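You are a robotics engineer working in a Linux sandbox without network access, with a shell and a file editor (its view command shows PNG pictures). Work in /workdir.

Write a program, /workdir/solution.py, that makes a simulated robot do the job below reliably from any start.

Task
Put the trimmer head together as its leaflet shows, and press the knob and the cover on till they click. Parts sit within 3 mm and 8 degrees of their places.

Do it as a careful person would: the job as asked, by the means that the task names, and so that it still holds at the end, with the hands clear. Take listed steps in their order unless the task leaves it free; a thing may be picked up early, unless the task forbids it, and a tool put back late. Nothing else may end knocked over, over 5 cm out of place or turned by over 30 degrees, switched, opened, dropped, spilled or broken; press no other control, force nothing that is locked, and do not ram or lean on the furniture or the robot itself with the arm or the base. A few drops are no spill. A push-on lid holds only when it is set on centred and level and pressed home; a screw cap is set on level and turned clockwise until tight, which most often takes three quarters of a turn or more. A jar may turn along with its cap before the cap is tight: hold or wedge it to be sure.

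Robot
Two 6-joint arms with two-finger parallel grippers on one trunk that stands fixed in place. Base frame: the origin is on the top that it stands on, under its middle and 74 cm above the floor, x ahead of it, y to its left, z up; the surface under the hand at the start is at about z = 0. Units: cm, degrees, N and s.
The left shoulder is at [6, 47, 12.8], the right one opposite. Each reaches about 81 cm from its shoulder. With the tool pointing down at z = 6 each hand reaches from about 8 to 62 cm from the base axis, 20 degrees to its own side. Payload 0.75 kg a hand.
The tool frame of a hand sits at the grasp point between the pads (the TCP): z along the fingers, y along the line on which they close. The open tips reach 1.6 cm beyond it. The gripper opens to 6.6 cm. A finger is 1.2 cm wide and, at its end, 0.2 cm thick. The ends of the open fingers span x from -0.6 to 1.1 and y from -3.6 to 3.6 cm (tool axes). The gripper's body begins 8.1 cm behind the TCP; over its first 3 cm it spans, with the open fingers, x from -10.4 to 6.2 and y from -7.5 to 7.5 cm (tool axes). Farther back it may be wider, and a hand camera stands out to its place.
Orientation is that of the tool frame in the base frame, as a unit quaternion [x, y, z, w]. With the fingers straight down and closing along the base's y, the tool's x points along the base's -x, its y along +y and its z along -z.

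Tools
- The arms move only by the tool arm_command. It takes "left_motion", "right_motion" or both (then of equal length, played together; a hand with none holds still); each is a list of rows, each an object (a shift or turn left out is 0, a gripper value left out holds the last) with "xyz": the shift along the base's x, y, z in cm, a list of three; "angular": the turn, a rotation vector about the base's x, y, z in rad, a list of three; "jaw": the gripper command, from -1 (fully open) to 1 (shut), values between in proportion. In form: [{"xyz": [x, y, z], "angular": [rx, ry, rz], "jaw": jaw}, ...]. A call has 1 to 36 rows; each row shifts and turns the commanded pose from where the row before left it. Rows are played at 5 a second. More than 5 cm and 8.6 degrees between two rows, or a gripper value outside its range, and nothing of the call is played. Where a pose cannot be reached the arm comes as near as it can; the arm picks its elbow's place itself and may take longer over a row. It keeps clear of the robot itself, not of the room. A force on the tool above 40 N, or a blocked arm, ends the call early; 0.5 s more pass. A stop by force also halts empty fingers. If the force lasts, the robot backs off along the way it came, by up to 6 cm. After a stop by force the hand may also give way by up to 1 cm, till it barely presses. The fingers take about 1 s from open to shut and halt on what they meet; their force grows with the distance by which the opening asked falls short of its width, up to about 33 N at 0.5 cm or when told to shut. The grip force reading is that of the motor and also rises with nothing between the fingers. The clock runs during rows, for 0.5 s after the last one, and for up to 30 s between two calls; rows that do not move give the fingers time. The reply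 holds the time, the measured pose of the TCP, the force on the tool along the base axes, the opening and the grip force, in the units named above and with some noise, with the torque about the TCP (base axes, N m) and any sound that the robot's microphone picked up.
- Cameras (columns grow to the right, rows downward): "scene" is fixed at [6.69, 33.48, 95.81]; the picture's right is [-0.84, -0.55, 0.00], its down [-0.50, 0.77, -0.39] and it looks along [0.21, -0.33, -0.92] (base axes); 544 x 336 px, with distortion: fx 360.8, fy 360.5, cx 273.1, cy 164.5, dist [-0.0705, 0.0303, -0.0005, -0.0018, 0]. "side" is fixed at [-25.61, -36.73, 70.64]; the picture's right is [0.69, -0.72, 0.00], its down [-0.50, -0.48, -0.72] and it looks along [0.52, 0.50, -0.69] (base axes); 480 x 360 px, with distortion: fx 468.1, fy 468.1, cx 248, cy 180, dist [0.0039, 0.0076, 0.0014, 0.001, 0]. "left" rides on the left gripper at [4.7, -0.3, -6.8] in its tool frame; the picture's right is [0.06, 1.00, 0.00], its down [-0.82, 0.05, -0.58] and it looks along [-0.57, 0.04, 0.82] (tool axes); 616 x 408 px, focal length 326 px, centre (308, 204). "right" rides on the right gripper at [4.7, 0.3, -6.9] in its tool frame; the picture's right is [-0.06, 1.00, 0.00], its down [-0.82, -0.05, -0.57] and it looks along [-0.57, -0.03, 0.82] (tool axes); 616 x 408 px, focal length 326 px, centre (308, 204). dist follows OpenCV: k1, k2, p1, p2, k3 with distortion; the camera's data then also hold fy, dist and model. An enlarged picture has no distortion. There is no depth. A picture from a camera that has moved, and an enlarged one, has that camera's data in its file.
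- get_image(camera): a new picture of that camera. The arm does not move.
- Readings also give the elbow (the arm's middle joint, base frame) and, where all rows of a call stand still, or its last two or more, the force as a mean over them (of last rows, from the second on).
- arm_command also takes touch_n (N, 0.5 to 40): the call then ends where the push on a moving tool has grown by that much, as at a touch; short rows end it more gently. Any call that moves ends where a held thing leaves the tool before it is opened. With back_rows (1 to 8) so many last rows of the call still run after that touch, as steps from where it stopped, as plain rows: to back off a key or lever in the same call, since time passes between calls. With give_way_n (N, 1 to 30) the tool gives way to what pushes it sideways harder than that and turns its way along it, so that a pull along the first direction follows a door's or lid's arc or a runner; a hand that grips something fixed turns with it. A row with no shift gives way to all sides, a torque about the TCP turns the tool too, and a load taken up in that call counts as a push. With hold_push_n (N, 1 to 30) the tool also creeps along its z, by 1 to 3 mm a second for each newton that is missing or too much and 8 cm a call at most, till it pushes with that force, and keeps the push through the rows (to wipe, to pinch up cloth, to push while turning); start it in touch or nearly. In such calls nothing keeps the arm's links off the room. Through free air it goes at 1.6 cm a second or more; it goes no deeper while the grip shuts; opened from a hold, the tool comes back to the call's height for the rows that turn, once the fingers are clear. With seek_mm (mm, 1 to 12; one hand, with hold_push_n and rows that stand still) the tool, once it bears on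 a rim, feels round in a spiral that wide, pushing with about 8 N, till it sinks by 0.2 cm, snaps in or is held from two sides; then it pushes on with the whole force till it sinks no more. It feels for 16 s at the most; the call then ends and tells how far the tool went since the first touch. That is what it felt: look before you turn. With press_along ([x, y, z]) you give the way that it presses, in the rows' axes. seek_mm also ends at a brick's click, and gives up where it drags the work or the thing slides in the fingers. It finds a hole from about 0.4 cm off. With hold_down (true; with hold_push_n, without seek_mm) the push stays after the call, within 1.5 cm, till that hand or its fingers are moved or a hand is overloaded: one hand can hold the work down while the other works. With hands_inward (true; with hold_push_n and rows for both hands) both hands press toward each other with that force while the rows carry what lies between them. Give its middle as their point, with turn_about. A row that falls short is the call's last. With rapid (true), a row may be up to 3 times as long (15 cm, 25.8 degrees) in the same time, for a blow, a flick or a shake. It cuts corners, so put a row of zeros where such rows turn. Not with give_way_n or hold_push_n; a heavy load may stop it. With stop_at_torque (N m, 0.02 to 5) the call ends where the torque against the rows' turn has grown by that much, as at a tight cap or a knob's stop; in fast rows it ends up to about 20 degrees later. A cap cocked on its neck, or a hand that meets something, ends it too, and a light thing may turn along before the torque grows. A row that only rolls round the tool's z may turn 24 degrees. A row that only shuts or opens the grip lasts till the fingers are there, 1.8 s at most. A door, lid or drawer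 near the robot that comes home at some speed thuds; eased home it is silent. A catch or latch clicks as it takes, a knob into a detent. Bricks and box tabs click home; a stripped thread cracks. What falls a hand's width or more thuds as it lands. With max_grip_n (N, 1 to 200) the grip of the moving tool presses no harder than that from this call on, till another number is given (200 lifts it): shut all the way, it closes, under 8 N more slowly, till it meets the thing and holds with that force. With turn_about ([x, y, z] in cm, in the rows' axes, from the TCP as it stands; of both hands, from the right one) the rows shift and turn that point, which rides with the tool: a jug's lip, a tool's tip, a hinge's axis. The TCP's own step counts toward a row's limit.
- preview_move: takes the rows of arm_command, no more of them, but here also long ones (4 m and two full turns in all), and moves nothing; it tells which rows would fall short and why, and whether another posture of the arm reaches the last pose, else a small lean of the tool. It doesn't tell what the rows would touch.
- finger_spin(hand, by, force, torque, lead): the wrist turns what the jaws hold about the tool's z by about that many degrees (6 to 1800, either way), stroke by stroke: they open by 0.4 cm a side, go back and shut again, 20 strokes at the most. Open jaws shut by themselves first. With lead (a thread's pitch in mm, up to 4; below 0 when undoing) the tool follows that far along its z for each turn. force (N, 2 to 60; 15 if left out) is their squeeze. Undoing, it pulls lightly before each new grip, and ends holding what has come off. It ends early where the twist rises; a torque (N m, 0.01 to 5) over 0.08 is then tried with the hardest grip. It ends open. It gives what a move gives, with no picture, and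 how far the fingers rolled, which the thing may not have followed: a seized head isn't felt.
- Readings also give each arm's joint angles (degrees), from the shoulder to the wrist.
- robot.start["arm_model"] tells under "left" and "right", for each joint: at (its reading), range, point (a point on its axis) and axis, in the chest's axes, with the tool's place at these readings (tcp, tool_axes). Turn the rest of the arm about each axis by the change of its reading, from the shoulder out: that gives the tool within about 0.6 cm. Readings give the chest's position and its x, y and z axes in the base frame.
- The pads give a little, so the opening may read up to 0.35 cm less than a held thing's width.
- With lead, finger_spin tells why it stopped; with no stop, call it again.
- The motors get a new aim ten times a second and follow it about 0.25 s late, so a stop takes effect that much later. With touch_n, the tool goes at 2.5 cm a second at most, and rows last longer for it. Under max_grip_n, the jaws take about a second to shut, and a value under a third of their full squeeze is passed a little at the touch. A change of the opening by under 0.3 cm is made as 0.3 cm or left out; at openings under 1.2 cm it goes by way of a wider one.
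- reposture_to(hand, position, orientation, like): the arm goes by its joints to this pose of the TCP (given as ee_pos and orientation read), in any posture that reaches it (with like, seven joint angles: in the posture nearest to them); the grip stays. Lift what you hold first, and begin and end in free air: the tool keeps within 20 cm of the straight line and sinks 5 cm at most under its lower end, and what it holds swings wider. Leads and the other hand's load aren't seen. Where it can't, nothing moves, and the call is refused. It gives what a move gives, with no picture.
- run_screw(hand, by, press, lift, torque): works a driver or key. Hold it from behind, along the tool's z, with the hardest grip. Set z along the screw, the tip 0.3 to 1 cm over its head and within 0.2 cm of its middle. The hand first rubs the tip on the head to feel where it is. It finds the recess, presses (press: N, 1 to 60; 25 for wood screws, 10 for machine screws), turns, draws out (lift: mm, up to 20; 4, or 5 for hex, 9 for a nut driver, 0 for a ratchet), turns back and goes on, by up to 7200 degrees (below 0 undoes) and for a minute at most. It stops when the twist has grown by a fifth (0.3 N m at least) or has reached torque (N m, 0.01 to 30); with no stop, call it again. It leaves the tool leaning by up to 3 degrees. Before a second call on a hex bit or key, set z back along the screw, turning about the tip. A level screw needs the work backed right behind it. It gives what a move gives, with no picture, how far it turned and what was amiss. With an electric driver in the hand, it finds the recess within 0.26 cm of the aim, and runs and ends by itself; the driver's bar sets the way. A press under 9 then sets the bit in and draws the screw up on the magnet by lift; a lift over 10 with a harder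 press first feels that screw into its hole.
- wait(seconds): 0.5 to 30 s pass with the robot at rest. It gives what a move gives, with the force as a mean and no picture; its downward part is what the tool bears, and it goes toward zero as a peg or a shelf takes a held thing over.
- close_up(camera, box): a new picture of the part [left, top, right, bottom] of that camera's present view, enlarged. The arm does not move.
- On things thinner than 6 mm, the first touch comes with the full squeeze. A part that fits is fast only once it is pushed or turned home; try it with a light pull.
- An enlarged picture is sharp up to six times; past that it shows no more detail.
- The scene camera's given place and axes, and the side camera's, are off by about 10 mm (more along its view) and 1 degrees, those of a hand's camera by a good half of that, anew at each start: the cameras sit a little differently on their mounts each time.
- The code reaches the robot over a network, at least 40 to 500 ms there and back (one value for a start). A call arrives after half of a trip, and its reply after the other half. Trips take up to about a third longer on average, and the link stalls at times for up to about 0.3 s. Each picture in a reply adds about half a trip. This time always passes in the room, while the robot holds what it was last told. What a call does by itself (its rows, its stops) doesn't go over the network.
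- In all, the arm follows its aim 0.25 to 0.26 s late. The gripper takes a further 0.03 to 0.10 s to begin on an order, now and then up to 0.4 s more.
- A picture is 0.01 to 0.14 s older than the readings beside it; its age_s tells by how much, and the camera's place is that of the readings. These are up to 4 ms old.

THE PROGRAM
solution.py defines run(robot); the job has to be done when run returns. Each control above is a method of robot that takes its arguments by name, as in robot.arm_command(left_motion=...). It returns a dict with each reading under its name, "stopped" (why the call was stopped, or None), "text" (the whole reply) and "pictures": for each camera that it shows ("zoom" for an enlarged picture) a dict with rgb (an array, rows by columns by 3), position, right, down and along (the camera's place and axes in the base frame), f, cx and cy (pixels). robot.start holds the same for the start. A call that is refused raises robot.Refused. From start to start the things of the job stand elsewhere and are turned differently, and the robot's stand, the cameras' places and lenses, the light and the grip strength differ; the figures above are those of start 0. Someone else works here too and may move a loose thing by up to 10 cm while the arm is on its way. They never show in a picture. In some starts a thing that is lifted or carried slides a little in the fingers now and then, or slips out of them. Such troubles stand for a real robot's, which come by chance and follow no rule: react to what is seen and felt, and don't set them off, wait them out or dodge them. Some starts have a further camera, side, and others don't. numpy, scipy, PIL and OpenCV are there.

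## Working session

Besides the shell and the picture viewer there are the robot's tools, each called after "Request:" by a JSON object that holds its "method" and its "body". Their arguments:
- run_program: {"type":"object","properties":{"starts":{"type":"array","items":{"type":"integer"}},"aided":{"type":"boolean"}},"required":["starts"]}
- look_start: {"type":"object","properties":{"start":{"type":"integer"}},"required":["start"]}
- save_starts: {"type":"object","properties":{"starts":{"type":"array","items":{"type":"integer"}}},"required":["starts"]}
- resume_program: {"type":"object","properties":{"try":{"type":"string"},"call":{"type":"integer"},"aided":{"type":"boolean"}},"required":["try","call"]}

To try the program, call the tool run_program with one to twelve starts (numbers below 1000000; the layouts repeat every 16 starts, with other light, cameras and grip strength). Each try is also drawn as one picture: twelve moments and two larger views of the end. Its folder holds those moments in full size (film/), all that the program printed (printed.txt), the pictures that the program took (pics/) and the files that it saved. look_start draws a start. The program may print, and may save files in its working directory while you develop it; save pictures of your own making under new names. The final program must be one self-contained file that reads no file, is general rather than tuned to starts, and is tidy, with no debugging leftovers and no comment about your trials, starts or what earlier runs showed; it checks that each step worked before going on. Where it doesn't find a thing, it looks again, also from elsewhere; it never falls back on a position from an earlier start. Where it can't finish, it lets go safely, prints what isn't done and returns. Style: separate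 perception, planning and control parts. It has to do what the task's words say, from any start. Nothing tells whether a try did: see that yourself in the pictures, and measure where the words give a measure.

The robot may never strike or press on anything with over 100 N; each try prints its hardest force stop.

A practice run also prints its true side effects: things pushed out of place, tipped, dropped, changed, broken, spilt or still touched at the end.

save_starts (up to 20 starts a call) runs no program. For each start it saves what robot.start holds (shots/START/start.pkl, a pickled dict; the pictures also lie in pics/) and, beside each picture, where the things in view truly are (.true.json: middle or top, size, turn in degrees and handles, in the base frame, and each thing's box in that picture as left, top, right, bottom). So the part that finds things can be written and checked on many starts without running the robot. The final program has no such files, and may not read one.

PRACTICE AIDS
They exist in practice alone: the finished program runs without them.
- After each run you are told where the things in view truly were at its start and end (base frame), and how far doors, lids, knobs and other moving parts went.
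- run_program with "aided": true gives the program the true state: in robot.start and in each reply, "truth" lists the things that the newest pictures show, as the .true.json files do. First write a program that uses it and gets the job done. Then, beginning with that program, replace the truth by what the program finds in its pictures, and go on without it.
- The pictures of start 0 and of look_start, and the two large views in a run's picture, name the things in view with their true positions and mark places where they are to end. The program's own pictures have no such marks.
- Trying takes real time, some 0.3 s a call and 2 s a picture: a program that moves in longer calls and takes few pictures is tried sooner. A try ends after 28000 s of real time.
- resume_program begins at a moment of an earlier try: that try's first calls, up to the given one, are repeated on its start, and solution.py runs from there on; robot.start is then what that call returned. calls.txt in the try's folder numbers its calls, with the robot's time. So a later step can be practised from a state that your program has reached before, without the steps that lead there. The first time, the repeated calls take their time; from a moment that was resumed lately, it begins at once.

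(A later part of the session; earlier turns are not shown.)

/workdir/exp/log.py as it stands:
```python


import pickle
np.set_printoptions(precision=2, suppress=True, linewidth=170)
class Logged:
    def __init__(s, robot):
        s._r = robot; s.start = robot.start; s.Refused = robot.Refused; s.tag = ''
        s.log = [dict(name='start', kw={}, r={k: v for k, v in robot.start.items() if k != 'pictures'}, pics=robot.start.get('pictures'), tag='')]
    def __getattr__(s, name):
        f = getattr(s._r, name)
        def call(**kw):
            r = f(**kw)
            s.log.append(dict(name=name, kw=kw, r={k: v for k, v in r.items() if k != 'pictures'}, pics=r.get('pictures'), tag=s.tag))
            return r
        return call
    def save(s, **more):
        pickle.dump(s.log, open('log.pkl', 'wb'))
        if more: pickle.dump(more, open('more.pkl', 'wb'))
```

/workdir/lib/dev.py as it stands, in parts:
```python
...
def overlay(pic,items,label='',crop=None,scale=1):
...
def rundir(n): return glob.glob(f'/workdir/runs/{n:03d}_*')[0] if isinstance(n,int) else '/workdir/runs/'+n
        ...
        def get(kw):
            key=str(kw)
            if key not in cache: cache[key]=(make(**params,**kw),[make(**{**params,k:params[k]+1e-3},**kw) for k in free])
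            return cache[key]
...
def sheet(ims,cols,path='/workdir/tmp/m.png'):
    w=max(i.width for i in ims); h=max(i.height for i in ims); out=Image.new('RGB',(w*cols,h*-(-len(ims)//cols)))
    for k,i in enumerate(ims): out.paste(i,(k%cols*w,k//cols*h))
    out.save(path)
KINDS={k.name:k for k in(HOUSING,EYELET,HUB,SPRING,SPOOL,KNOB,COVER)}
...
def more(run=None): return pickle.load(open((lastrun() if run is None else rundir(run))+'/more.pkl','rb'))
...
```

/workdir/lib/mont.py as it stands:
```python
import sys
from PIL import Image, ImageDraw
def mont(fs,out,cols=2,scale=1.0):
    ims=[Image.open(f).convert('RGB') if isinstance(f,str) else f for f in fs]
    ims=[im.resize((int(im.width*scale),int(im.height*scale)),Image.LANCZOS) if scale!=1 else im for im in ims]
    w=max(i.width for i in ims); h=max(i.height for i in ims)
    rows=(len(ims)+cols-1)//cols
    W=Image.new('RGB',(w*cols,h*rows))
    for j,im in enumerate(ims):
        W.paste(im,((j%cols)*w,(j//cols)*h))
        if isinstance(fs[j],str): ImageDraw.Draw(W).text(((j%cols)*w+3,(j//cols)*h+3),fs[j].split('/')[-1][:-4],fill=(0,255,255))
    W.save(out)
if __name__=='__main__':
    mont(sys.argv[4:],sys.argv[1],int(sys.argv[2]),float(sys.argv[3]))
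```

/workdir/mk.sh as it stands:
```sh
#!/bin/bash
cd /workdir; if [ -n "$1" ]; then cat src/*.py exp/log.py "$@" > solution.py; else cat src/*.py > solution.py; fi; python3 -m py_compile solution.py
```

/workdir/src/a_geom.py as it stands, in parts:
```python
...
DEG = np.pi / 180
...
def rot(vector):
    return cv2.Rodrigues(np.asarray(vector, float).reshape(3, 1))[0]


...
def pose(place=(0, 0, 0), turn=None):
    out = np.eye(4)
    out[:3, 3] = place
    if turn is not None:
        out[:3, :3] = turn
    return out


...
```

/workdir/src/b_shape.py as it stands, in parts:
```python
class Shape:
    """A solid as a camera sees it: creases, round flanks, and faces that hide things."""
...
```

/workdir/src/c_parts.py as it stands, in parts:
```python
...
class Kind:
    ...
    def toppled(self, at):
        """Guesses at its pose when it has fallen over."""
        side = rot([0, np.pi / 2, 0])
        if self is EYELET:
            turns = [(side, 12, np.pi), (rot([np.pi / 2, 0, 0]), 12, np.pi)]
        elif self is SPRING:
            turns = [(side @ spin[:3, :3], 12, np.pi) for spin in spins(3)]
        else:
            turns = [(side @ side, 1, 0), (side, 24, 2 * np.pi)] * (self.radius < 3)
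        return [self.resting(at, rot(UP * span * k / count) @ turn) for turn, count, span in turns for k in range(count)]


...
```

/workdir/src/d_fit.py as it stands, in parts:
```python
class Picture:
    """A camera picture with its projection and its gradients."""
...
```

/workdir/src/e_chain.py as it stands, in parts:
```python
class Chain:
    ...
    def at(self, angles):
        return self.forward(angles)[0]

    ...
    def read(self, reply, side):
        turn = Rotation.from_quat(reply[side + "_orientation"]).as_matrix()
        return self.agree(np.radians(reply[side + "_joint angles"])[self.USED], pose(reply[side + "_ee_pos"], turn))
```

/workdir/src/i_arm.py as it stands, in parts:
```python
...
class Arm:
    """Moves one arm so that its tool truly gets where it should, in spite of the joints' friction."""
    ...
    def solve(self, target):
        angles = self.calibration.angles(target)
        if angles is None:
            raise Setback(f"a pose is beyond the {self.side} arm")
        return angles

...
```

```bash
cd /workdir && sed -i 's/(side, 24, 2 \* np.pi)\] \* (self.radius < 3)/(side, 24, 2 * np.pi)] if self.radius < 3 else []/' src/c_parts.py && cat runs/021_start8/notes.txt | cut -c1-170; cat >> lib/dev.py <<'E'
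def shape_from(k):
    if k.get('shape') is None: return KINDS[k['kind']].shape
    s=Shape(); vars(s).update(k['shape']); return s
def kept(K,cols=3,path='/workdir/tmp/m.png',scale=1.0,marks=True):
    ims=[overlay(Picture(k['pic']),[(shape_from(k),k['place'],k['screens'])] if marks else [],f"{k['tag']} {k['kind']} {k['share']:.2f}") for k in K]
    sheet([i.resize((int(i.width*scale),int(i.height*scale)),Image.LANCZOS) for i in ims],cols,path)
E
cat > show.py <<'E'
import sys
exec(open('/workdir/lib/dev.py').read())
K=more(int(sys.argv[1]))['keep']; idx=[int(a) for a in sys.argv[2:] if a.lstrip('-').isdigit()]
kept([K[i] for i in idx],min(3,len(idx)),scale=1.0 if len(idx)<=6 else 0.7,marks='raw' not in sys.argv)
E
```

```text
[1] PREPARE cpu 0
[3] OVERVIEW cpu 1
[4]     l 18r tip [27.65 47.   26.5 ] w6.59 [4.9, 0.3, 3.4]  
[5]     r 20r tip [ 27.52 -46.99  26.53] w6.59 [1.4, 1.4, 0.9]  
[7] OVERVIEW cpu 1
[10]     l 19r tip [27.8   3.46 24.22] w6.59 [-2.8, 5.8, -2.9]  
[12]   find#0 l housing UNKN 0.84 n547 at [34.41  1.54  0.12] yaw -83.0 d [-0.34  0.29  1.62] [  5.3  -2.6 -82.9]
[12] CALIBRATE left  cpu 2
[13]     l 7r tip [29.02  1.2  11.5 ] w6.59 [-2.6, 6.3, -0.7]  
[14]   find#1 l housing UNKN 0.83 n395 at [30.28 -0.08 -0.03] yaw 94.9 d [-0.12  0.01  1.47] [ -0.    0.2 179.9]
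[15]     l 17r tip [26.48  4.99  9.39] w6.59 [1.8, -6.9, -1.1]  
[17]   find#2 l housing UNKN 0.84 n603 at [30.33 -0.2   0.12] yaw -85.2 d [ 0.2  -0.11  0.12] [ 0.4 -0.5  0.5]
[19]     l 40r tip [30.91  7.12  8.52] w6.59 [-5.7, 5.3, 0.3]  
[21]   find#3 l housing UNKN 0.83 n583 at [30.27  0.   -0.03] yaw -84.5 d [ 0.17  0.07 -0.03] [ 0.3 -0.3  0.4]
[24]     l 53r tip [29.73  4.28 10.6 ] w6.59 [-2.1, 4.5, -1.2]  
[26]   find#4 l housing UNKN 0.83 n580 at [30.11 -0.09  0.02] yaw -84.8 d [-0.02 -0.01  0.02] [-0.1  0.1  0. ]
[28]     l 55r tip [28.67  2.77 11.21] w6.59 [-3.0, 4.4, -0.5]  
[30]   find#5 l housing UNKN 0.85 n590 at [30.13 -0.09  0.02] yaw -84.8 d [ 0.01 -0.01  0.02] [-0.   0.1  0. ]
[30] CALIBRATE right  cpu 4
[31]     l 28r tip [27.53 47.02 26.47] w6.59 [-0.1, -1.3, -4.6]  
[32]     r 20r tip [29.87 -1.79 10.94] w6.59 [-3.7, -8.8, -1.2]  
[33]   find#6 r housing UNKN 0.82 n405 at [31.73  0.93  0.14] yaw 100.6 d [1.6  1.01 1.64] [  -1.9   -0.2 -174.5]
[34]     r 16r tip [28.4  -5.74  9.15] w6.59 [3.1, 7.1, -1.7]  
[36]   find#7 r housing UNKN 0.84 n513 at [32.04  1.15 -0.05] yaw -82.2 d [-0.2   0.09 -0.05] [-0.1 -0.6  0.1]
[38]     r 43r tip [28.9  -3.26 10.59] w6.59 [-1.2, -2.5, 0.2]  
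[40]   find#8 r housing UNKN 0.80 n418 at [32.03  1.02 -0.04] yaw -82.6 d [-0.01 -0.04 -0.04] [-0.1  0.1 -0. ]
[42]     r 55r tip [27.25 -3.09 10.57] w6.59 [3.4, 5.2, -0.8]  
[44]   find#9 r housing UNKN 0.83 n463 at [32.06  1.09  0.04] yaw -82.6 d [0.02 0.02 0.04] [ 0.1 -0.  -0. ]
[45]     r 12r tip [29.48  1.28 11.49] w6.59 [-4.6, -8.7, -1.1]  
[47]   find#10 r housing UNKN 0.81 n442 at [32.09  1.07  0.03] yaw -82.7 d [0.04 0.02 0.03] [ 0.1  0.2 -0.1]
[47] SEEK cpu 6
[47] OVERVIEW cpu 6
[48]     r 29r tip [ 27.86 -47.26  26.73] w6.59 [4.2, 0.6, 3.0]  
[51]     r 18r tip [18.69 -6.64 23.19] w6.59 [0.6, 0.4, 1.5]  
[52] SCAN right cpu 7
[53]   find#11 r eyelet REST 0.41 n219 at [20.81 -1.83  0.  ] yaw 158.9 d [-0.69  0.17  0.  ] [  0.2  -0.  158.9]
[53]   find#12 r hub REST 0.78 n364 at [21.62 -1.97 -0.05] yaw 0.0 d [ 0.12  0.03 -0.05] [ 0.1 -0.   0. ]
[53]   find#13 r spring REST 0.40 n457 at [21.63 -2.02 -0.  ] yaw -179.8 d [ 0.13 -0.02 -0.  ] [   0.1    0.1 -179.8]
[54]   find#14 r eyelet REST 0.66 n225 at [21.73  5.23 -0.  ] yaw 78.4 d [ 0.23  0.23 -0.  ] [-0.  -0.  78.4]
[54]   find#15 r hub REST 0.46 n341 at [21.52  4.66 -0.01] yaw -0.0 d [ 0.02 -0.34 -0.01] [ 0.  0. -0.]
[54]   find#16 r spring REST 0.79 n513 at [21.61  4.92 -0.03] yaw 175.1 d [ 0.11 -0.08 -0.03] [ -0.1   0.1 175.1]
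[55]   find#17 r eyelet REST 0.31 n189 at [51.79 -3.19  0.  ] yaw 9.9 d [-0.46  1.31  0.  ] [-0.   0.   9.9]
[55]   find#18 r hub REST 0.23 n303 at [51.01 -4.67 -0.  ] yaw 0.0 d [-1.24 -0.17 -0.  ] [ 0.  -0.1  0. ]
[55]   find#19 r spring REST 0.24 n471 at [51.72 -3.41  0.01] yaw -107.4 d [-0.53  1.09  0.01] [  -0.2    0.1 -107.4]
[55]   find#20 r eyelet PROP 0.33 n225 at [49.5  -5.43  1.85] yaw 4.7 d [-2.75 -0.93  1.45] [ 1.1 11.1  4.7]
[55]   find#21 r hub PROP 0.25 n286 at [52.19 -3.73  1.44] yaw -0.0 d [-0.06  0.77  1.04] [  9.2 -11.8  -0. ]
[55]   find#22 r spring PROP 0.25 n477 at [50.12 -5.11  1.08] yaw -73.3 d [-2.13 -0.61  0.68] [ -5.9  11.4 -73. ]
[55]   find#23 r eyelet PROP 0.48 n191 at [51.72 -3.22  0.59] yaw 16.3 d [0.37 1.28 0.11] [  8.  -18.4  10.8]
```

```bash
cd /workdir && ./mk.sh exp/dbg.py
```

```text
(no output)
```

Request:
{"method": "run_program", "body": {"starts": [8], "aided": true}}

```text
start 8: the program ran to its end; ended at 4834 s after 2124 calls; force stops 0; side effects: none; picture: runs/022_start8/film.png
truly, at the start (base frame, cm): trimmer head housing middle [32.0, 1.1, 1.9], turned 97.0 degrees; line eyelet middle [33.3, 29.2, 0.9], turned -65.0 degrees; line eyelet middle [24.3, 12.2, 0.9], turned -119.0 degrees; drive hub middle [21.5, -1.9, 1.1], turned -45.0 degrees; bump spring middle [21.5, 4.9, 1.3], turned -169.0 degrees; wound spool middle [42.1, 17.5, 2.2], turned 107.0 degrees; bump knob middle [27.1, -15.0, 1.4], turned -81.0 degrees; spool cover middle [39.9, -14.0, 1.3], turned 111.0 degrees; trimmer head leaflet middle [61.6, -4.5, 13.3], turned -85.0 degrees
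truly, at the end (base frame, cm): trimmer head housing middle [32.2, 1.2, 1.9], turned 100.0 degrees; line eyelet middle [31.4, 6.0, 2.9], turned -81.0 degrees; line eyelet middle [33.1, -3.5, 2.9], turned -80.0 degrees; drive hub middle [32.3, 1.2, 1.5], turned -20.0 degrees; bump spring middle [32.3, 1.2, 3.1], turned 172.0 degrees; wound spool middle [42.1, 17.5, 2.2], turned 107.0 degrees; bump knob middle [27.1, -15.0, 1.4], turned -81.0 degrees; spool cover middle [39.9, -14.0, 1.3], turned 111.0 degrees
  check eyelet 0.8 [ 0.05  0.01 -0.05] [ 0.53  0.05 -1.38]
  check eyelet 0.8 [-0.13 -0.01 -0.15] [ 0.04  3.01 -1.38]
  check hub 0.77 [ 0.01  0.02 -0.02] [-0.2  -0.07  0.  ]
  check spring 0.75 [ 0.24  0.17 -0.41] [ 1.94 -2.86 -0.99]
Setback: the spring is not in its seat
Setback: the spring or the housing is nowhere to be seen
Setback: the spring or the housing is nowhere to be seen
Setback: the spring or the housing is nowhere to be seen
Setback: the spring or the housing is nowhere to be seen
Setback: the spring or the housing is nowhere to be seen
Setback: the spring or the housing is nowhere to be seen
Setback: the spring or the housing is nowhere to be seen
Setback: the spring or the housing is nowhere to be seen
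Setback: the spring or the housing is nowhere to be seen
Setback: the spring or the housing is nowhere to be seen
Setback: the spring or the housing is nowhere to be seen
Setback: the spring or the housing is nowhere to be seen
Setback: the spring is not where it was
Setback: the spring or the housing is nowhere to be seen
Setback: the spring or the housing is nowhere to be seen
Setback: the spring or the housing is nowhere to be seen
Setback: the spring or the housing is nowhere to be seen
Setback: the spring or the housing is nowhere to be seen
Setback: the spring or the housing is nowhere to be seen
Setback: the spring or the housing is nowhere to be seen
Setback: the spring or the housing is nowhere to be seen
Setback: the spring or the housing is nowhere to be seen
Setback: the spring or the housing is nowhere to be seen
Not fitted: spring, spool, knob, cover
calls 2125 clock 4829.7 cpu 1219 zeros [-2.1 -0.1 -0.1  5.9  0.9  0.1] [ 0.3  0.2  0.1 -0.3 -1.   3.4]
```

```bash
cd /workdir; ls -la runs/022_start8 | head; grep -n "TAKE\|SETBACK" runs/022_start8/notes.txt | head -8; tail -1 runs/022_start8/notes.txt; awk '/TAKE/{f=1} f{print} /SETBACK/{exit}' runs/022_start8/notes.txt | cut -c1-150 | head -150
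```

```text
total 1554368
drwxr-xr-x  4 agent agent      4096 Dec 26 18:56 .
drwxr-xr-x 24 agent agent      4096 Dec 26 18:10 ..
-rw-r--r--  1 agent agent     50531 Jan  1  1970 calls.txt
drwxr-xr-x  2 agent agent      4096 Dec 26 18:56 film
-rw-r--r--  1 agent agent   1529846 Jan  1  1970 film.png
-rw-r--r--  1 agent agent 880032887 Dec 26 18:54 log.pkl
-rw-r--r--  1 agent agent 709121194 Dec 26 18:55 more.pkl
-rw-r--r--  1 agent agent    734757 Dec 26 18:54 notes.txt
drwxr-xr-x  2 agent agent     73728 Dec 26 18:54 pics
161:[81] TAKE left eyelet   cpu 27
212:[129] TAKE left eyelet   cpu 32
280:[193] TAKE right hub   cpu 42
416:[325] TAKE right spring   cpu 55
455:[361] SETBACK the spring is not in its seat
685:[427] SETBACK the spring or the housing is nowhere to be seen
940:[502] SETBACK the spring or the housing is nowhere to be seen
1186:[576] SETBACK the spring or the housing is nowhere to be seen
[2125]     r 9r tip [ 27.61 -46.81  26.73] w6.59 [4.8, 2.2, 4.1]  
[81] TAKE left eyelet   cpu 27
[82]     l 12r tip [33.28 29.11  9.78] w6.59 [2.1, -3.3, 2.5]  
[84]   find#125 l eyelet REST 0.76 n248 at [33.22 29.12 -0.03] yaw 115.4 d [ 0.05 -0.03 -0.03] [-0.3 -0.2 -0.1]
[85]     l 7r tip [33.37 29.05  2.91] w3.01 [0.4, 0.7, 3.0]  
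[86]     l 4r tip [33.39 28.93  2.89] w3.01 [1.4, -1.2, -0.6]  
[87]     l 4r tip [33.34 28.92  2.87] w3.01 [2.1, -2.2, 0.0]  
[88]     l 4r tip [33.31 29.05  2.83] w3.01 [-0.6, 0.1, -0.8]  
[90]   find#126 l eyelet REST 0.73 n343 at [33.2  29.13 -0.06] yaw 115.4 d [-0.02  0.   -0.06] [-0.1 -0.   0. ]
[91]     l 7r tip [33.2  29.24  0.47] w3.01 [0.2, 0.1, 2.4]  
[92]     l 4r tip [33.31 29.2   0.46] w3.01 [0.5, 0.4, -2.0]  
[93]     l 4r tip [33.19 29.13  0.47] w3.01 [0.6, -0.6, -2.3]  
[95]   find#127 l eyelet REST 0.75 n434 at [33.2  29.12 -0.05] yaw 115.4 d [ 0.01 -0.01 -0.05] [ 0.1 -0.   0. ]
[96]     l 6r tip [33.28 29.15  0.51] w0.86 [2.3, -1.0, 0.7]  
[98]   find#128 l eyelet REST 0.79 n343 at [33.26 29.09 -0.03] yaw 115.1 d [ 0.06 -0.03 -0.03] [-0.1 -0.1 -0.4]
[99]     l 5r tip [33.28 29.15  2.1 ] w0.86 [-1.9, 0.8, -4.3]  part [33.27 29.08  1.59] t0.2 y115.0 
[99] FIT left  cpu 28
[100]     l 15r tip [31.43  5.88  6.77] w0.86 [-3.4, 7.5, -0.4]  part [31.4   5.82  6.26] t0.1 y97.2 
[102]   find#129 l eyelet HELD 0.75 n307 at [31.39  5.85  6.22] yaw 97.2 d [ 0.02  0.05 -0.04] [-0.1 -0.2 -0. ]
[102]   find#130 l eyelet STEA 0.75 n306 at [31.39  5.85  6.23] yaw 97.2 d [ 0.02  0.05 -0.03] [-0.1 -0.2 -0. ]
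[102]   find#131 l housing REST 0.83 n254 at [32.03  1.01  0.01] yaw 97.3 d [-0.05 -0.03  0.01] [-0.1 -0.  -0.1]
[103]     l 6r tip [31.49  5.74  5.22] w0.86 [1.2, -1.9, 2.6]  part [31.47  5.73  4.68] t0.1 y97.2 
[104]     l 4r tip [31.5   5.71  5.03] w0.86 [2.5, -4.4, 0.7]  part [31.48  5.7   4.49] t0.3 y97.3 
[105]     l 4r tip [31.52  5.76  5.03] w0.86 [2.8, -5.3, 1.3]  part [31.51  5.75  4.49] t0.2 y97.3 
[106]     l 4r tip [31.36  5.92  4.96] w0.86 [-1.5, 1.9, -0.9]  part [31.34  5.91  4.41] t0.3 y97.3 
[107]     l 4r tip [31.48  5.85  4.99] w0.86 [0.8, -2.8, 0.3]  part [31.46  5.85  4.45] t0.1 y97.6 
[109]   find#132 l eyelet HELD 0.77 n308 at [31.46  5.87  4.44] yaw 97.5 d [ 0.02  0.05 -0.03] [-0.1 -0.2 -0.1]
[109]   find#133 l eyelet STEA 0.77 n305 at [31.45  5.87  4.44] yaw 97.5 d [ 0.01  0.05 -0.03] [-0.1 -0.1 -0.1]
[109]   find#134 l housing REST 0.83 n196 at [32.04  1.03  0.02] yaw 97.3 d [0.02 0.02 0.02] [-0.1 -0.1  0. ]
[110]     l 4r tip [31.36  5.89  4.73] w0.86 [-1.8, 1.9, 0.6]  part [31.33  5.88  4.19] t0.2 y97.1 
[111]     l 4r tip [31.49  5.89  4.72] w0.86 [-2.1, 3.6, -0.2]  part [31.47  5.88  4.18] t0.1 y97.7 
[112]     l 4r tip [31.49  5.86  4.73] w0.86 [0.5, -0.6, 0.8]  part [31.47  5.85  4.19] t0.1 y97.3 
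[113]     l 4r tip [31.46  5.8   4.73] w0.86 [0.7, -3.2, 0.6]  part [31.43  5.79  4.19] t0.2 y97.3 
[114]     l 4r tip [31.39  5.91  4.74] w0.86 [-2.7, 2.3, 0.0]  part [31.36  5.9   4.2 ] t0.2 y96.8 
[115]     l 4r tip [31.55  5.75  4.71] w0.86 [3.7, -5.9, 1.1]  part [31.53  5.74  4.18] t0.5 y97.5 
[116]     l 4r tip [31.48  5.87  4.7 ] w0.86 [0.2, -0.8, 0.2]  part [31.46  5.86  4.17] t0.2 y97.7 
[117]     l 7r tip [31.43  5.83  4.05] w0.86 [1.6, -3.6, 2.7]  part [31.4   5.82  3.51] t0.2 y97.0 
[118]     l 6r tip [31.28  6.06  3.26] w0.86 [-2.0, 2.4, 1.1]  part [31.25  6.06  2.72] t0.7 y96.9 
[119]     l 7r tip [31.38  5.84  2.6 ] w0.86 [0.0, -3.1, 2.5]  part [31.35  5.83  2.06] t0.3 y97.0 
[121]   find#135 l eyelet HELD 0.75 n267 at [31.37  5.83  2.04] yaw 97.0 d [ 0.04  0.05 -0.05] [ 0.1 -0.9 -0.1]
[121]   find#136 l eyelet STEA 0.75 n265 at [31.35  5.83  2.05] yaw 96.9 d [ 0.01  0.05 -0.03] [ 0.1 -0.3 -0.1]
[121]   find#137 l housing REST 0.84 n200 at [31.93  1.04  0.02] yaw 96.3 d [-0.11  0.01  0.02] [-0.1 -0.  -1. ]
[121] PUSH_HOME left  cpu 30
[122]     l 4r tip [31.35  5.9   2.5 ] w0.86 [-1.3, 2.7, 4.5]  part [31.32  5.89  1.96] t0.4 y96.2 
[123]     l 4r tip [31.35  5.89  2.5 ] w0.86 [-0.4, 2.9, -0.3]  part [31.32  5.89  1.96] t0.4 y95.9 
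[123] LET_GO left cpu 30
[124]     l 6r tip [31.39  5.91  2.5 ] w2.26 [-2.2, 1.8, -0.5]  
[125]     l 6r tip [31.35  5.92  4.69] w2.26 [2.5, -4.7, -3.1]  
[125] CHECK left eyelet  cpu 30
[126]     l 13r tip [30.69  1.73 13.85] w6.59 [-6.8, 13.1, -3.5]  
[128]   find#138 l housing REST 0.82 n598 at [31.96  1.08 -0.02] yaw 97.3 d [ 0.03  0.04 -0.02] [-0.2  0.1  1. ]
[129]   find#139 l eyelet PROP 0.80 n139 at [31.32  5.94  1.95] yaw 95.9 d [-0.02  0.05 -0.05] [-0.1  0.5 -1.4]
[129] TAKE left eyelet   cpu 32
[130]     l 11r tip [24.16 11.87  9.83] w6.59 [3.6, -9.0, 0.3]  
[132]   find#140 l eyelet REST 0.78 n247 at [24.29 12.05 -0.02] yaw 61.0 d [ 0.07  0.04 -0.02] [-0.2  0.1 -0.9]
[133]     l 7r tip [24.41 12.    2.86] w3.01 [0.4, -1.6, 3.2]  
[135]   find#141 l eyelet REST 0.74 n344 at [24.29 12.04 -0.05] yaw 61.2 d [ 0.01 -0.01 -0.05] [-0.1 -0.1  0.2]
[136]     l 7r tip [24.38 12.09  0.59] w3.01 [-0.6, 1.0, 2.6]  
[138]   find#142 l eyelet REST 0.75 n430 at [24.32 12.05 -0.04] yaw 61.1 d [ 0.02  0.01 -0.04] [-0.1 -0.2 -0. ]
[139]     l 6r tip [24.34 12.13  0.54] w0.86 [0.6, 1.2, 1.8]  
[141]   find#143 l eyelet REST 0.80 n344 at [24.36 12.17 -0.03] yaw 61.0 d [ 0.04  0.13 -0.03] [ 0.2 -0.4 -0.1]
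[142]     l 5r tip [24.32 12.12  1.98] w0.86 [1.4, -2.7, -3.8]  part [24.34 12.17  1.44] t0.1 y61.0 
[142] FIT left  cpu 33
[143]     l 18r tip [32.61 -3.59  6.92] w0.86 [-6.7, 12.4, -1.5]  part [32.59 -3.54  6.38] t0.3 y97.7 
[145]   find#144 l eyelet HELD 0.78 n305 at [32.66 -3.59  6.33] yaw 97.7 d [ 0.04 -0.06 -0.05] [ 0.3  0.1 -0. ]
[145]   find#145 l eyelet STEA 0.78 n306 at [32.66 -3.59  6.34] yaw 97.7 d [ 0.03 -0.06 -0.04] [ 0.2 -0.   0. ]
[145]   find#146 l housing REST 0.78 n368 at [31.97  1.07  0.02] yaw 97.3 d [ 0.01 -0.    0.02] [-0.  0.  0.]
[146]     l 7r tip [32.55 -3.69  4.53] w0.86 [9.4, -18.8, 0.0]  part [32.57 -3.7   3.95] t0.4 y97.3 
[147]     l 4r tip [32.51 -3.7   4.78] w0.86 [-1.9, 3.7, -4.5]  part [32.53 -3.71  4.2 ] t0.4 y97.3 
[148]     l 4r tip [32.58 -3.75  5.02] w0.86 [2.9, -7.3, -0.2]  part [32.6  -3.75  4.44] t0.2 y97.0 
[150]   find#147 l eyelet HELD 0.77 n305 at [32.6  -3.79  4.43] yaw 97.0 d [ 0.04 -0.06 -0.05] [ 0.2 -0.1  0. ]
[150]   find#148 l eyelet STEA 0.77 n306 at [32.59 -3.79  4.44] yaw 97.0 d [ 0.03 -0.06 -0.04] [ 0.2 -0.1  0. ]
[150]   find#149 l housing REST 0.80 n389 at [31.94  1.11  0.02] yaw 97.3 d [-0.02  0.04  0.02] [ 0.1 -0.   0.1]
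[151]     l 4r tip [32.58 -3.67  4.44] w0.86 [9.2, -19.6, -0.2]  part [32.6  -3.67  3.86] t0.0 y97.6 
[152]     l 4r tip [32.5  -3.6   4.53] w0.86 [1.6, -2.4, -2.0]  part [32.52 -3.6   3.95] t0.3 y97.3 
[153]     l 4r tip [32.49 -3.67  4.9 ] w0.86 [-3.3, 5.0, -2.4]  part [32.51 -3.68  4.32] t0.3 y97.4 
[154]     l 4r tip [32.62 -3.74  5.08] w0.86 [-5.2, 9.6, -3.6]  part [32.65 -3.75  4.5 ] t0.3 y97.3 
[155]     l 4r tip [32.7  -3.96  5.08] w0.86 [4.5, -8.4, 0.4]  part [32.72 -3.98  4.5 ] t0.9 y97.3 
[156]     l 4r tip [32.57 -3.78  5.01] w0.86 [-5.0, 8.6, -1.7]  part [32.59 -3.79  4.43] t0.4 y97.1 
[157]     l 4r tip [32.59 -3.9   5.03] w0.86 [-0.3, -1.2, 0.4]  part [32.62 -3.91  4.45] t0.7 y97.5 
[158]     l 4r tip [32.6  -3.86  4.83] w0.86 [-2.6, 3.2, -1.8]  part [32.62 -3.88  4.25] t0.6 y97.4 
[159]     l 4r tip [32.7  -3.93  4.98] w0.86 [5.7, -13.7, 2.0]  part [32.72 -3.95  4.4 ] t0.8 y97.3 
[160]     l 4r tip [32.6  -3.81  4.91] w0.86 [0.8, -1.9, 0.2]  part [32.62 -3.82  4.33] t0.5 y97.3 
[161]     l 4r tip [32.66 -3.79  4.7 ] w0.86 [7.0, -14.1, 1.3]  part [32.69 -3.8   4.12] t0.5 y97.7 
[162]     l 7r tip [32.58 -3.62  4.63] w0.86 [-7.2, 14.2, -2.2]  part [32.61 -3.63  4.05] t0.1 y97.2 
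[163]     l 3r tip [32.67 -3.83  5.06] w0.86 [5.4, -11.6, 0.5]  part [32.69 -3.85  4.48] t0.6 y97.3 
[164]     l 3r tip [32.64 -3.74  5.59] w0.86 [1.2, -1.8, 1.2]  part [32.67 -3.75  5.01] t0.4 y97.1 
[165]     l 4r tip [32.58 -3.73  5.26] w0.86 [5.0, -10.8, 0.2]  part [32.6  -3.74  4.68] t0.3 y97.4 
[167]   find#150 l eyelet HELD 0.81 n306 at [32.61 -3.71  4.51] yaw 97.5 d [ 0.03 -0.05 -0.04] [ 0.2 -0.1  0.1]
[167]   find#151 l eyelet STEA 0.81 n306 at [32.61 -3.71  4.51] yaw 97.5 d [ 0.03 -0.05 -0.03] [0.2 0.  0.1]
[167]   find#152 l housing REST 0.79 n395 at [31.95  1.09  0.03] yaw 97.3 d [ 0.   -0.02  0.03] [ 0.1  0.1 -0.1]
[168]     l 5r tip [32.68 -3.63  4.85] w0.86 [2.6, -5.1, 0.7]  part [32.69 -3.64  4.28] t0.2 y97.5 
[169]     l 4r tip [32.63 -3.71  4.91] w0.86 [2.6, -6.3, 0.7]  part [32.64 -3.72  4.33] t0.3 y97.3 
[170]     l 4r tip [32.54 -3.75  4.93] w0.86 [1.5, -2.2, 0.1]  part [32.55 -3.76  4.36] t0.5 y97.1 
[171]     l 4r tip [32.54 -3.78  4.94] w0.86 [1.7, -3.1, 0.2]  part [32.56 -3.79  4.37] t0.6 y97.3 
[172]     l 4r tip [32.51 -3.6   5.07] w0.86 [-5.9, 11.1, -3.0]  part [32.52 -3.61  4.5 ] t0.4 y97.3 
[173]     l 4r tip [32.58 -3.74  5.  ] w0.86 [0.3, -2.7, 0.1]  part [32.59 -3.75  4.42] t0.4 y97.2 
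[174]     l 4r tip [32.61 -3.85  5.18] w0.86 [1.8, -5.8, 0.9]  part [32.62 -3.86  4.61] t0.7 y97.2 
[175]     l 4r tip [32.52 -3.69  4.98] w0.86 [-5.7, 11.0, -3.1]  part [32.53 -3.7   4.41] t0.4 y97.2 
[176]     l 4r tip [32.61 -3.83  4.87] w0.86 [6.4, -12.5, 1.3]  part [32.62 -3.84  4.3 ] t0.7 y97.2 
[177]     l 4r tip [32.58 -3.82  4.91] w0.86 [-2.2, 4.3, -1.1]  part [32.6  -3.83  4.34] t0.6 y97.2 
[178]     l 4r tip [32.62 -3.72  4.46] w0.86 [7.5, -15.3, 1.3]  part [32.64 -3.73  3.88] t0.3 y97.4 
[179]     l 7r tip [32.67 -3.62  4.05] w0.86 [1.9, -4.5, 0.1]  part [32.68 -3.63  3.47] t0.1 y97.4 
[180]     l 7r tip [32.6  -3.59  3.61] w0.86 [2.7, -5.5, 3.0]  part [32.61 -3.59  3.04] t0.1 y97.4 
[181]     l 7r tip [32.61 -3.56  3.26] w0.86 [-3.8, 8.9, 1.3]  part [32.62 -3.56  2.68] t0.1 y97.4 
[182]     l 7r tip [32.62 -3.63  2.83] w0.86 [-3.3, 7.6, 0.7]  part [32.63 -3.63  2.26] t0.2 y97.5 
[183]     l 6r tip [32.65 -3.71  2.51] w0.86 [5.3, -8.9, 2.5]  part [32.67 -3.71  1.94] t0.1 y97.4 
[185]   find#153 l eyelet HELD 0.78 n255 at [32.68 -3.72  1.93] yaw 97.4 d [ 0.03 -0.06 -0.05] [0.2 0.  0.1]
[185]   find#154 l eyelet STEA 0.78 n259 at [32.67 -3.72  1.94] yaw 97.3 d [ 0.03 -0.06 -0.04] [0.1 0.1 0. ]
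[185]   find#155 l housing REST 0.82 n297 at [31.99  1.12  0.01] yaw 97.8 d [0.04 0.03 0.01] [ 0.  -0.   0.5]
[185] PUSH_HOME left  cpu 37
[186]     l 4r tip [32.6  -3.61  2.51] w0.86 [0.3, 0.4, 4.8]  part [32.61 -3.62  1.93] t0.2 y97.3 
[187]     l 4r tip [32.59 -3.51  2.58] w0.86 [-5.9, 10.9, -1.9]  part [32.61 -3.52  2.  ] t0.4 y97.3 
[187] LET_GO left cpu 37
[188]     l 6r tip [32.69 -3.63  2.32] w2.26 [5.9, -14.5, 0.2]  
[189]     l 6r tip [32.58 -3.49  4.37] w2.26 [-2.1, 4.0, -2.7]  
[189] CHECK left eyelet  cpu 37
[190]     l 14r tip [30.77  1.66 14.02] w6.58 [1.8, -5.4, -0.2]  
[192]   find#156 l housing REST 0.82 n635 at [31.98  1.25  0.01] yaw -82.5 d [-0.01  0.12  0.01] [ -0.1   0.3 179.8]
[193]   find#157 l eyelet PROP 0.80 n78 at [31.32  6.19  1.85] yaw -83.8 d [-0.02  0.13 -0.15] [ 3.   0.4 -1.4]
[193] TAKE right hub   cpu 42
[194]     l 26r tip [27.47 47.01 26.81] w6.58 [5.8, -1.5, 3.9]  
[195]     r 20r tip [21.54 -2.28 10.11] w6.59 [-3.8, -10.8, -2.9]  
[197]   find#158 r hub REST 0.80 n374 at [21.57 -2.02 -0.01] yaw -0.0 d [ 0.04 -0.02 -0.01] [ 0.1  0.1 -0. ]
[198]     r 7r tip [21.54 -2.04  3.28] w4.19 [-1.9, -0.6, 1.4]  
[200]   find#159 r hub REST 0.79 n496 at [21.61 -2.05  0.05] yaw -0.0 d [ 0.03 -0.03  0.05] [ 0.1  0.1 -0. ]
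[201]     r 7r tip [21.54 -2.    0.79] w4.19 [-2.0, -1.2, 1.5]  
[203]   find#160 r hub REST 0.78 n596 at [21.61 -2.04  0.04] yaw -0.0 d [0.01 0.01 0.04] [ 0.2  0.1 -0. ]
[204]     r 6r tip [21.57 -2.02  0.72] w2.51 [-1.5, -3.9, 2.7]  
[206]   find#161 r hub REST 0.77 n559 at [21.54 -2.02  0.03] yaw -0.0 d [-0.07  0.03  0.03] [0.1 0.1 0. ]
[207]     r 5r tip [21.48 -2.08  1.78] w2.51 [0.2, 0.6, -4.6]  part [21.45 -2.08  1.06] t0.5 y0.1 
[207] FIT right  cpu 43
[208]     r 13r tip [31.96  1.33  4.88] w2.51 [-4.4, -6.1, 0.2]  part [31.93  1.33  4.17] t0.1 y4.7 
[210]   find#162 r hub HELD 0.79 n514 at [31.91  1.33  4.19] yaw 4.7 d [ 0.   -0.04  0.04] [0.1 0.2 0. ]
[210]   find#163 r hub STEA 0.79 n513 at [31.92  1.33  4.19] yaw 4.7 d [ 0.   -0.04  0.04] [ 0.1  0.2 -0. ]
[210]   find#164 r housing REST 0.81 n311 at [31.95  1.26  0.01] yaw -82.5 d [-0.03  0.01  0.01] [ 0.1  0.1 -0.1]
[211]     r 7r tip [32.01  1.26  2.94] w2.51 [-1.3, -1.6, 1.1]  part [31.99  1.22  2.27] t0.1 y4.5 
[213]   find#165 r hub HELD 0.79 n513 at [31.98  1.29  2.28] yaw 4.6 d [ 0.   -0.04  0.04] [0.1 0.2 0. ]
[213]   find#166 r hub STEA 0.79 n513 at [31.98  1.29  2.27] yaw 4.6 d [ 0.   -0.04  0.04] [0.1 0.2 0. ]
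[213]   find#167 r housing REST 0.81 n374 at [31.94  1.27  0.02] yaw -82.6 d [-0.01  0.01  0.02] [ 0.2  0.2 -0.1]
[214]     r 5r tip [32.    1.25  2.53] w2.51 [-6.5, -8.7, -0.1]  part [31.97  1.21  1.85] t0.2 y4.3 
[215]     r 4r tip [32.01  1.25  2.53] w2.51 [-2.9, -4.2, -1.3]  part [31.98  1.2   1.85] t0.2 y4.4 
[216]     r 4r tip [32.06  1.37  2.54] w2.51 [0.0, 1.1, -0.3]  part [32.04  1.33  1.86] t0.2 y4.4 
[217]     r 4r tip [31.99  1.36  2.76] w2.51 [-2.9, -5.6, -0.2]  part [31.97  1.32  2.08] t0.3 y4.4 
[218]     r 4r tip [32.11  1.56  2.57] w2.51 [4.3, 8.6, 2.3]  part [32.08  1.53  1.89] t0.7 y4.4 
[219]     r 4r tip [31.97  1.29  2.57] w2.51 [-5.3, -10.5, -2.0]  part [31.94  1.25  1.9 ] t0.3 y4.5 
[220]     r 7r tip [32.17  1.48  2.42] w2.51 [3.3, 6.8, 2.1]  part [32.15  1.45  1.74] t0.6 y4.3 
[221]     r 7r tip [32.16  1.44  2.18] w2.51 [-4.5, -7.0, 1.7]  part [32.14  1.41  1.51] t0.6 y4.1 
[222]     r 7r tip [32.18  1.49  2.15] w2.51 [2.8, 5.7, 7.5]  part [32.16  1.45  1.47] t0.7 y4.3 
[223]     r 7r tip [32.18  1.54  2.13] w2.51 [2.0, 6.4, 7.3]  part [32.16  1.51  1.45] t0.9 y7.2 
[224]     r 7r tip [32.1   1.49  2.09] w2.51 [1.5, 3.8, 6.8]  part [32.08  1.45  1.42] t0.6 y10.2 
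```

```bash
cd /workdir && cat > tmp/strip.py <<'E'
exec(open('lib/dev.py').read())
L=pickle.load(open(rundir(22)+'/log.pkl','rb'))[:430]; pickle.dump(L,open(rundir(22)+'/log.pkl','wb'))
M=more(22); M['keep']=M['keep'][:260]; pickle.dump(M,open(rundir(22)+'/more.pkl','wb'))
E
python3 tmp/strip.py; rm -rf runs/022_start8/pics; cat > tmp/fr.py <<'E'
exec(open('lib/dev.py').read())
class R0: pass
def moves(n,side):
    L=pickle.load(open(rundir(n)+'/log.pkl','rb')); r=R0(); r.start=dict(L[0]['r'],pictures=L[0]['pics'])
    a=Arm(r,side); T=a.chain.at(a.aim); out=[]; q=a.angles
    for i,e in enumerate(L):
        if e['name']=='arm_command' and side+'_motion' in e['kw']:
            for row in e['kw'][side+'_motion']:
                T=pose(T[:3,3]+row['xyz'],rot(row['angular'])@T[:3,:3])
            aim=a.chain.solve(T); q2=a.chain.read(e['r'],side)
            out.append((i,aim,q,q2,a.sag(q2))); q=q2
    return out
if __name__=='__main__':
  for i,aim,q,q2,sag in moves(22,'left'):
    if 100<=i<=119 or 143<=i<=183: print(i,'moved',((q2-q)/DEG).round(2),'aim-q-sag',((aim-q2-sag)/DEG).round(2), (q2/DEG).round(0) if i in(100,143) else '')
E
python3 tmp/fr.py; df -h /workdir | tail -1
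```

```text
102 moved [ 0.01  1.35  0.81  0.05 -1.92  0.03] aim-q-sag [-0.11  0.46  0.38 -0.12 -0.2  -0.44] 
103 moved [-0.03  0.01  0.37  0.09 -0.61 -0.01] aim-q-sag [-0.08 -0.04 -0.07 -0.21  0.3  -0.43] 
104 moved [ 0.02  0.    0.01 -0.19  0.09  0.09] aim-q-sag [-0.14 -0.04 -0.14  0.03  0.38 -0.57] 
105 moved [ 0.02  0.02  0.11  0.1   0.41 -0.01] aim-q-sag [-0.13 -0.06 -0.25 -0.07  0.05 -0.56] 
106 moved [-0.01 -0.04  0.   -0.15 -0.29  0.29] aim-q-sag [-0.1   0.   -0.14  0.03  0.13 -0.82] 
109 moved [ 0.02  0.01  0.52  0.18 -0.51 -0.48] aim-q-sag [-0.13  0.12  0.17 -0.17 -0.15 -0.37] 
110 moved [-0.04  0.03 -0.04 -0.22 -0.12  0.6 ] aim-q-sag [-0.07 -0.07 -0.09 -0.01 -0.04 -0.89] 
111 moved [ 0.02 -0.02  0.02  0.   -0.1  -0.37] aim-q-sag [-0.13 -0.01 -0.15  0.11  0.07 -0.71] 
112 moved [ 0.01  0.01 -0.02  0.14 -0.06 -0.06] aim-q-sag [-0.13 -0.05 -0.11 -0.03  0.14 -0.63] 
113 moved [-0.01 -0.03  0.02  0.04  0.32 -0.5 ] aim-q-sag [-0.1  -0.01 -0.15 -0.11 -0.13 -0.1 ] 
114 moved [-0.   -0.01  0.07 -0.18 -0.66  0.74] aim-q-sag [-0.11 -0.03 -0.2   0.07  0.45 -0.69] 
115 moved [ 0.01  0.    0.02 -0.03  0.33  0.27] aim-q-sag [-0.13 -0.04 -0.15  0.12  0.17 -1.01] 
116 moved [-0.05  0.53  0.41  0.29 -0.81 -0.89] aim-q-sag [-0.07  0.4   0.09 -0.15  0.3  -0.25] 
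117 moved [ 0.02  0.5   0.74 -0.01 -0.58 -0.05] aim-q-sag [-0.08  0.35 -0.09 -0.13 -0.13 -0.19] 
118 moved [-0.01  0.48  0.52  0.12 -1.62  0.03] aim-q-sag [-0.07  0.43  0.03 -0.25  0.3  -0.22] 
145 moved [-0.01 -0.49  5.51  0.29 -5.12 -0.39] aim-q-sag [-0.08 -0.92 -0.4  -0.04  0.52 -0.6 ] 
146 moved [-0.03 -0.19 -0.11  0.19  0.2  -0.04] aim-q-sag [-0.09 -0.39 -0.79 -0.14  0.43 -0.6 ] 
147 moved [-0.01  0.03 -0.5  -0.09  0.28 -0.34] aim-q-sag [-0.11 -0.26 -0.28 -0.01  0.14 -0.28] 
150 moved [ 0.   -0.39  1.84 -0.1  -1.46  0.6 ] aim-q-sag [-0.06 -0.68 -0.71 -0.06  0.7  -0.7 ] 
151 moved [-0.   -0.02 -0.13  0.11  0.39 -0.28] aim-q-sag [-0.12 -0.18 -1.14 -0.02  0.47 -0.53] 
152 moved [ 0.    0.03 -0.77  0.09  0.6   0.08] aim-q-sag [-0.12 -0.22 -0.37 -0.11 -0.1  -0.6 ] 
153 moved [-0.01  0.   -0.35 -0.21  0.   -0.07] aim-q-sag [-0.11 -0.2  -0.02  0.06 -0.26 -0.54] 
154 moved [-0.01 -0.01  0.03  0.13 -0.64  0.01] aim-q-sag [-0.11 -0.18 -0.05 -0.01  0.21 -0.55] 
155 moved [-0.    0.01  0.09  0.09  0.5  -0.22] aim-q-sag [-0.12 -0.21 -0.14 -0.08 -0.24 -0.33] 
156 moved [ 0.01 -0.02 -0.01  0.07 -0.3   0.39] aim-q-sag [-0.13 -0.18 -0.14 -0.16 -0.06 -0.65] 
157 moved [ 0.01 -0.02  0.43 -0.07 -0.34 -0.09] aim-q-sag [-0.13 -0.17 -0.57 -0.14  0.26 -0.6 ] 
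158 moved [-0.01 -0.03 -0.24 -0.11 -0.03 -0.07] aim-q-sag [-0.11 -0.17 -0.52 -0.07  0.57 -0.56] 
159 moved [-0.01  0.02  0.11  0.09  0.29 -0.01] aim-q-sag [-0.11 -0.21 -0.44 -0.11  0.24 -0.56] 
160 moved [-0.02 -0.06  0.5  -0.11 -0.51  0.39] aim-q-sag [-0.1  -0.14 -0.94  0.01  0.75 -0.95] 
161 moved [ 0.02  0.02  0.11 -0.08  0.38 -0.48] aim-q-sag [-0.03 -0.05  0.15 -0.1  -0.41 -0.5 ] 
162 moved [ 0.    0.   -0.84  0.06  0.22  0.09] aim-q-sag [-0.12 -0.19 -0.72 -0.12  0.66 -0.76] 
163 moved [-0.    0.02 -1.05 -0.06  1.25 -0.21] aim-q-sag [-0.04 -0.06 -0.36 -0.11 -0.09 -0.37] 
164 moved [-0.01 -0.04  0.71  0.16 -0.54  0.29] aim-q-sag [-0.11 -0.15 -0.42 -0.06  0.35 -0.66] 
167 moved [ 0.02 -0.04  0.86 -0.41 -0.72  0.04] aim-q-sag [-0.01  0.02 -0.09  0.05  0.14 -0.73] 
168 moved [-0.04  0.01 -0.11  0.3  -0.03 -0.23] aim-q-sag [-0.09 -0.2  -0.29  0.06  0.22 -0.66] 
169 moved [ 0.   -0.03  0.02  0.24 -0.01 -0.21] aim-q-sag [-0.13 -0.16 -0.42 -0.07  0.33 -0.5 ] 
170 moved [ 0.    0.   -0.03  0.02 -0.04  0.21] aim-q-sag [-0.13 -0.2  -0.37 -0.12  0.4  -0.66] 
171 moved [-0.01  0.01 -0.26 -0.13  0.73  0.03] aim-q-sag [-0.11 -0.2  -0.14 -0.03 -0.26 -0.7 ] 
172 moved [-0.01 -0.01  0.15  0.03 -0.55 -0.1 ] aim-q-sag [-0.11 -0.19 -0.15 -0.03 -0.02 -0.62] 
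173 moved [ 0.01  0.   -0.35  0.06  0.04  0.01] aim-q-sag [-0.13 -0.2  -0.06 -0.06  0.13 -0.66] 
174 moved [-0.01  0.02  0.33  0.03  0.14 -0.01] aim-q-sag [-0.11 -0.22 -0.14 -0.11 -0.24 -0.62] 
175 moved [ 0.   -0.08  0.36 -0.04 -0.75 -0.03] aim-q-sag [-0.12 -0.12 -0.5  -0.07  0.4  -0.6 ] 
176 moved [ 0.    0.17 -0.41  0.04  0.38 -0.01] aim-q-sag [-0.12 -0.07  0.01 -0.12 -0.04 -0.55] 
177 moved [-0.01 -0.07  1.01 -0.2  -0.8   0.2 ] aim-q-sag [-0.12 -0.12 -1.1   0.06  0.85 -0.74] 
178 moved [-0.01 -0.05  0.87 -0.2  -0.69  0.03] aim-q-sag [ 0.04  0.07 -0.35 -0.09  0.4  -0.66] 
179 moved [ 0.02  0.01  0.82  0.06 -0.68 -0.01] aim-q-sag [ 0.02  0.63 -0.47 -0.15  0.33 -0.66] 
180 moved [ 0.01  0.12  0.44 -0.08 -0.47 -0.02] aim-q-sag [ 0.02  0.57 -0.2  -0.07  0.03 -0.64] 
181 moved [ 0.01  0.44 -0.03  0.05 -0.34  0.12] aim-q-sag [ 0.01  0.21  0.36 -0.11 -0.24 -0.76] 
182 moved [ 0.02 -0.08  0.76 -0.05 -1.01 -0.11] aim-q-sag [-0.01 -0.14  0.16 -0.07  0.11 -0.66] 
/dev/vda        252G  3.0G   79G   4% /
```

```bash
cd /workdir && sed -n '145,156p' runs/022_start8/calls.txt; cat > solution.py <<'E'
import numpy as np
def run(robot):
    def show(tag,rs):
        print(tag)
        for k in (1,3,4,5,6): print('  j',k,' '.join('%6.1f'%r['left_joint angles'][k] for r in rs))
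        for k in range(3): print('  p',k,' '.join('%6.2f'%r['left_ee_pos'][k] for r in rs))
        print('  fy ',' '.join('%6.1f'%r['left_contact_force'][1] for r in rs))
    show('wait',[robot.wait(seconds=0.5) for k in range(12)])
    show('zero',[robot.arm_command(left_motion=[{}]) for k in range(12)])
    show('zero4',[robot.arm_command(left_motion=[{}]*4) for k in range(12)])
    show('flick',[robot.arm_command(left_motion=[{},{},{'angular':[0,0,.026]},{'angular':[0,0,-.026]}]) for k in range(12)])
    show('wait',[robot.wait(seconds=0.5) for k in range(12)])
E
```

```text
145 278.7 s arm_command
146 280.1 s arm_command
147 281.6 s arm_command
148 281.8 s get_image
149 282.1 s close_up
150 284.6 s arm_command
151 286.1 s arm_command
152 287.5 s arm_command
153 289.1 s arm_command
154 290.6 s arm_command
155 292.1 s arm_command
156 293.7 s arm_command
```

Request:
{"method": "resume_program", "body": {"try": "022_start8", "call": 147, "aided": true}}

```text
start 8: the program ran to its end; ended at 357 s after 60 calls; force stops 0; side effects: th eyelet1 is still touched; picture: runs/023_start8/film.png
truly, at the start (base frame, cm): trimmer head housing middle [32.0, 1.1, 1.9], turned 97.0 degrees; line eyelet middle [33.3, 29.2, 0.9], turned -65.0 degrees; line eyelet middle [24.3, 12.2, 0.9], turned -119.0 degrees; drive hub middle [21.5, -1.9, 1.1], turned -45.0 degrees; bump spring middle [21.5, 4.9, 1.3], turned -169.0 degrees; wound spool middle [42.1, 17.5, 2.2], turned 107.0 degrees; bump knob middle [27.1, -15.0, 1.4], turned -81.0 degrees; spool cover middle [39.9, -14.0, 1.3], turned 111.0 degrees; trimmer head leaflet middle [61.6, -4.5, 13.3], turned -85.0 degrees
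truly, at the end (base frame, cm): trimmer head housing middle [31.9, 1.2, 1.9], turned 97.0 degrees; line eyelet middle [31.3, 6.0, 2.9], turned -84.0 degrees; line eyelet middle [32.5, -3.6, 5.5], turned -83.0 degrees; drive hub middle [21.5, -1.9, 1.1], turned -45.0 degrees; bump spring middle [21.5, 4.9, 1.3], turned -169.0 degrees; wound spool middle [42.1, 17.5, 2.2], turned 107.0 degrees; bump knob middle [27.1, -15.0, 1.4], turned -81.0 degrees; spool cover middle [39.9, -14.0, 1.3], turned 111.0 degrees; trimmer head leaflet middle [61.6, -4.5, 13.3], turned -85.0 degrees
5.0   -5.1   -4.4   -4.2   -4.2   -5.1   -3.4   -3.5
zero4
  j 1   53.1   53.1   53.1   53.1   53.1   53.1   53.0   53.0   53.0   53.0   53.0   53.0
  j 3   36.1   36.1   36.1   36.1   36.1   36.1   36.1   36.1   36.1   36.1   36.1   36.1
  j 4   -5.4   -5.4   -5.4   -5.4   -5.4   -5.4   -5.4   -5.4   -5.4   -5.4   -5.4   -5.4
  j 5   90.2   90.2   90.2   90.2   90.2   90.2   90.2   90.2   90.2   90.2   90.2   90.2
  j 6   68.6   68.6   68.6   68.6   68.6   68.6   68.6   68.6   68.6   68.6   68.6   68.6
  p 0  32.82  32.83  32.83  32.83  32.84  32.84  32.84  32.84  32.86  32.86  32.86  32.86
  p 1  -4.19  -4.19  -4.19  -4.19  -4.18  -4.18  -4.18  -4.18  -4.20  -4.20  -4.20  -4.20
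  p 2   6.58   6.59   6.60   6.60   6.61   6.62   6.62   6.63   6.66   6.66   6.67   6.68
  fy    -4.0   -2.6   -2.8   -3.7   -2.8   -2.9   -2.9   -1.8   -2.4   -2.7   -2.6   -3.3
flick
  j 1   53.1   53.0   53.0   53.0   53.0   53.0   53.0   53.0   53.0   53.0   53.0   53.0
  j 3   35.3   36.2   36.0   36.0   36.0   35.9   35.9   36.2   36.3   36.1   36.1   36.2
  j 4   -5.5   -5.2   -5.2   -5.4   -5.3   -5.5   -5.2   -5.4   -5.3   -5.3   -5.4   -5.4
  j 5   91.1   90.0   90.2   90.1   90.2   90.6   90.7   90.4   90.4   90.1   90.2   90.0
  j 6   69.0   68.9   68.9   68.8   69.2   69.0   68.8   69.0   68.9   68.8   69.1   69.2
  p 0  32.85  32.83  32.84  32.89  32.83  32.86  32.76  32.83  32.76  32.85  32.87  32.90
  p 1  -4.16  -4.28  -4.25  -4.25  -4.25  -4.10  -4.14  -4.11  -4.08  -4.23  -4.21  -4.23
  p 2   7.05   6.65   6.71   6.73   6.73   6.75   6.77   6.64   6.57   6.67   6.68   6.68
  fy    14.3  -11.4    0.9  -11.4   -7.1    1.0    7.5    0.3   12.3   -8.2   -7.2  -11.1
wait
  j 1   53.0   53.0   53.0   52.9   52.9   52.9   52.9   52.9   52.9   52.9   52.9   52.9
  j 3   36.2   36.2   36.3   36.3   36.3   36.3   36.4   36.4   36.4   36.4   36.4   36.4
  j 4   -5.4   -5.4   -5.4   -5.4   -5.4   -5.5   -5.5   -5.5   -5.5   -5.5   -5.5   -5.5
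  j 5   90.0   90.0   90.0   90.0   90.0   90.0   90.0   90.0   90.0   90.0   90.0   90.0
  j 6   69.2   69.2   69.1   69.1   69.1   69.1   69.1   69.1   69.1   69.1   69.1   69.1
  p 0  32.90  32.89  32.88  32.88  32.87  32.87  32.86  32.86  32.85  32.85  32.84  32.84
  p 1  -4.23  -4.22  -4.22  -4.21  -4.21  -4.20  -4.20  -4.20  -4.20  -4.19  -4.19  -4.19
  p 2   6.66   6.66   6.65   6.65   6.64   6.64   6.64   6.63   6.63   6.63   6.63   6.63
  fy   -11.2  -10.3   -9.5   -9.5   -7.9   -7.1   -6.6   -6.7   -6.5   -6.1   -4.9   -5.1
```

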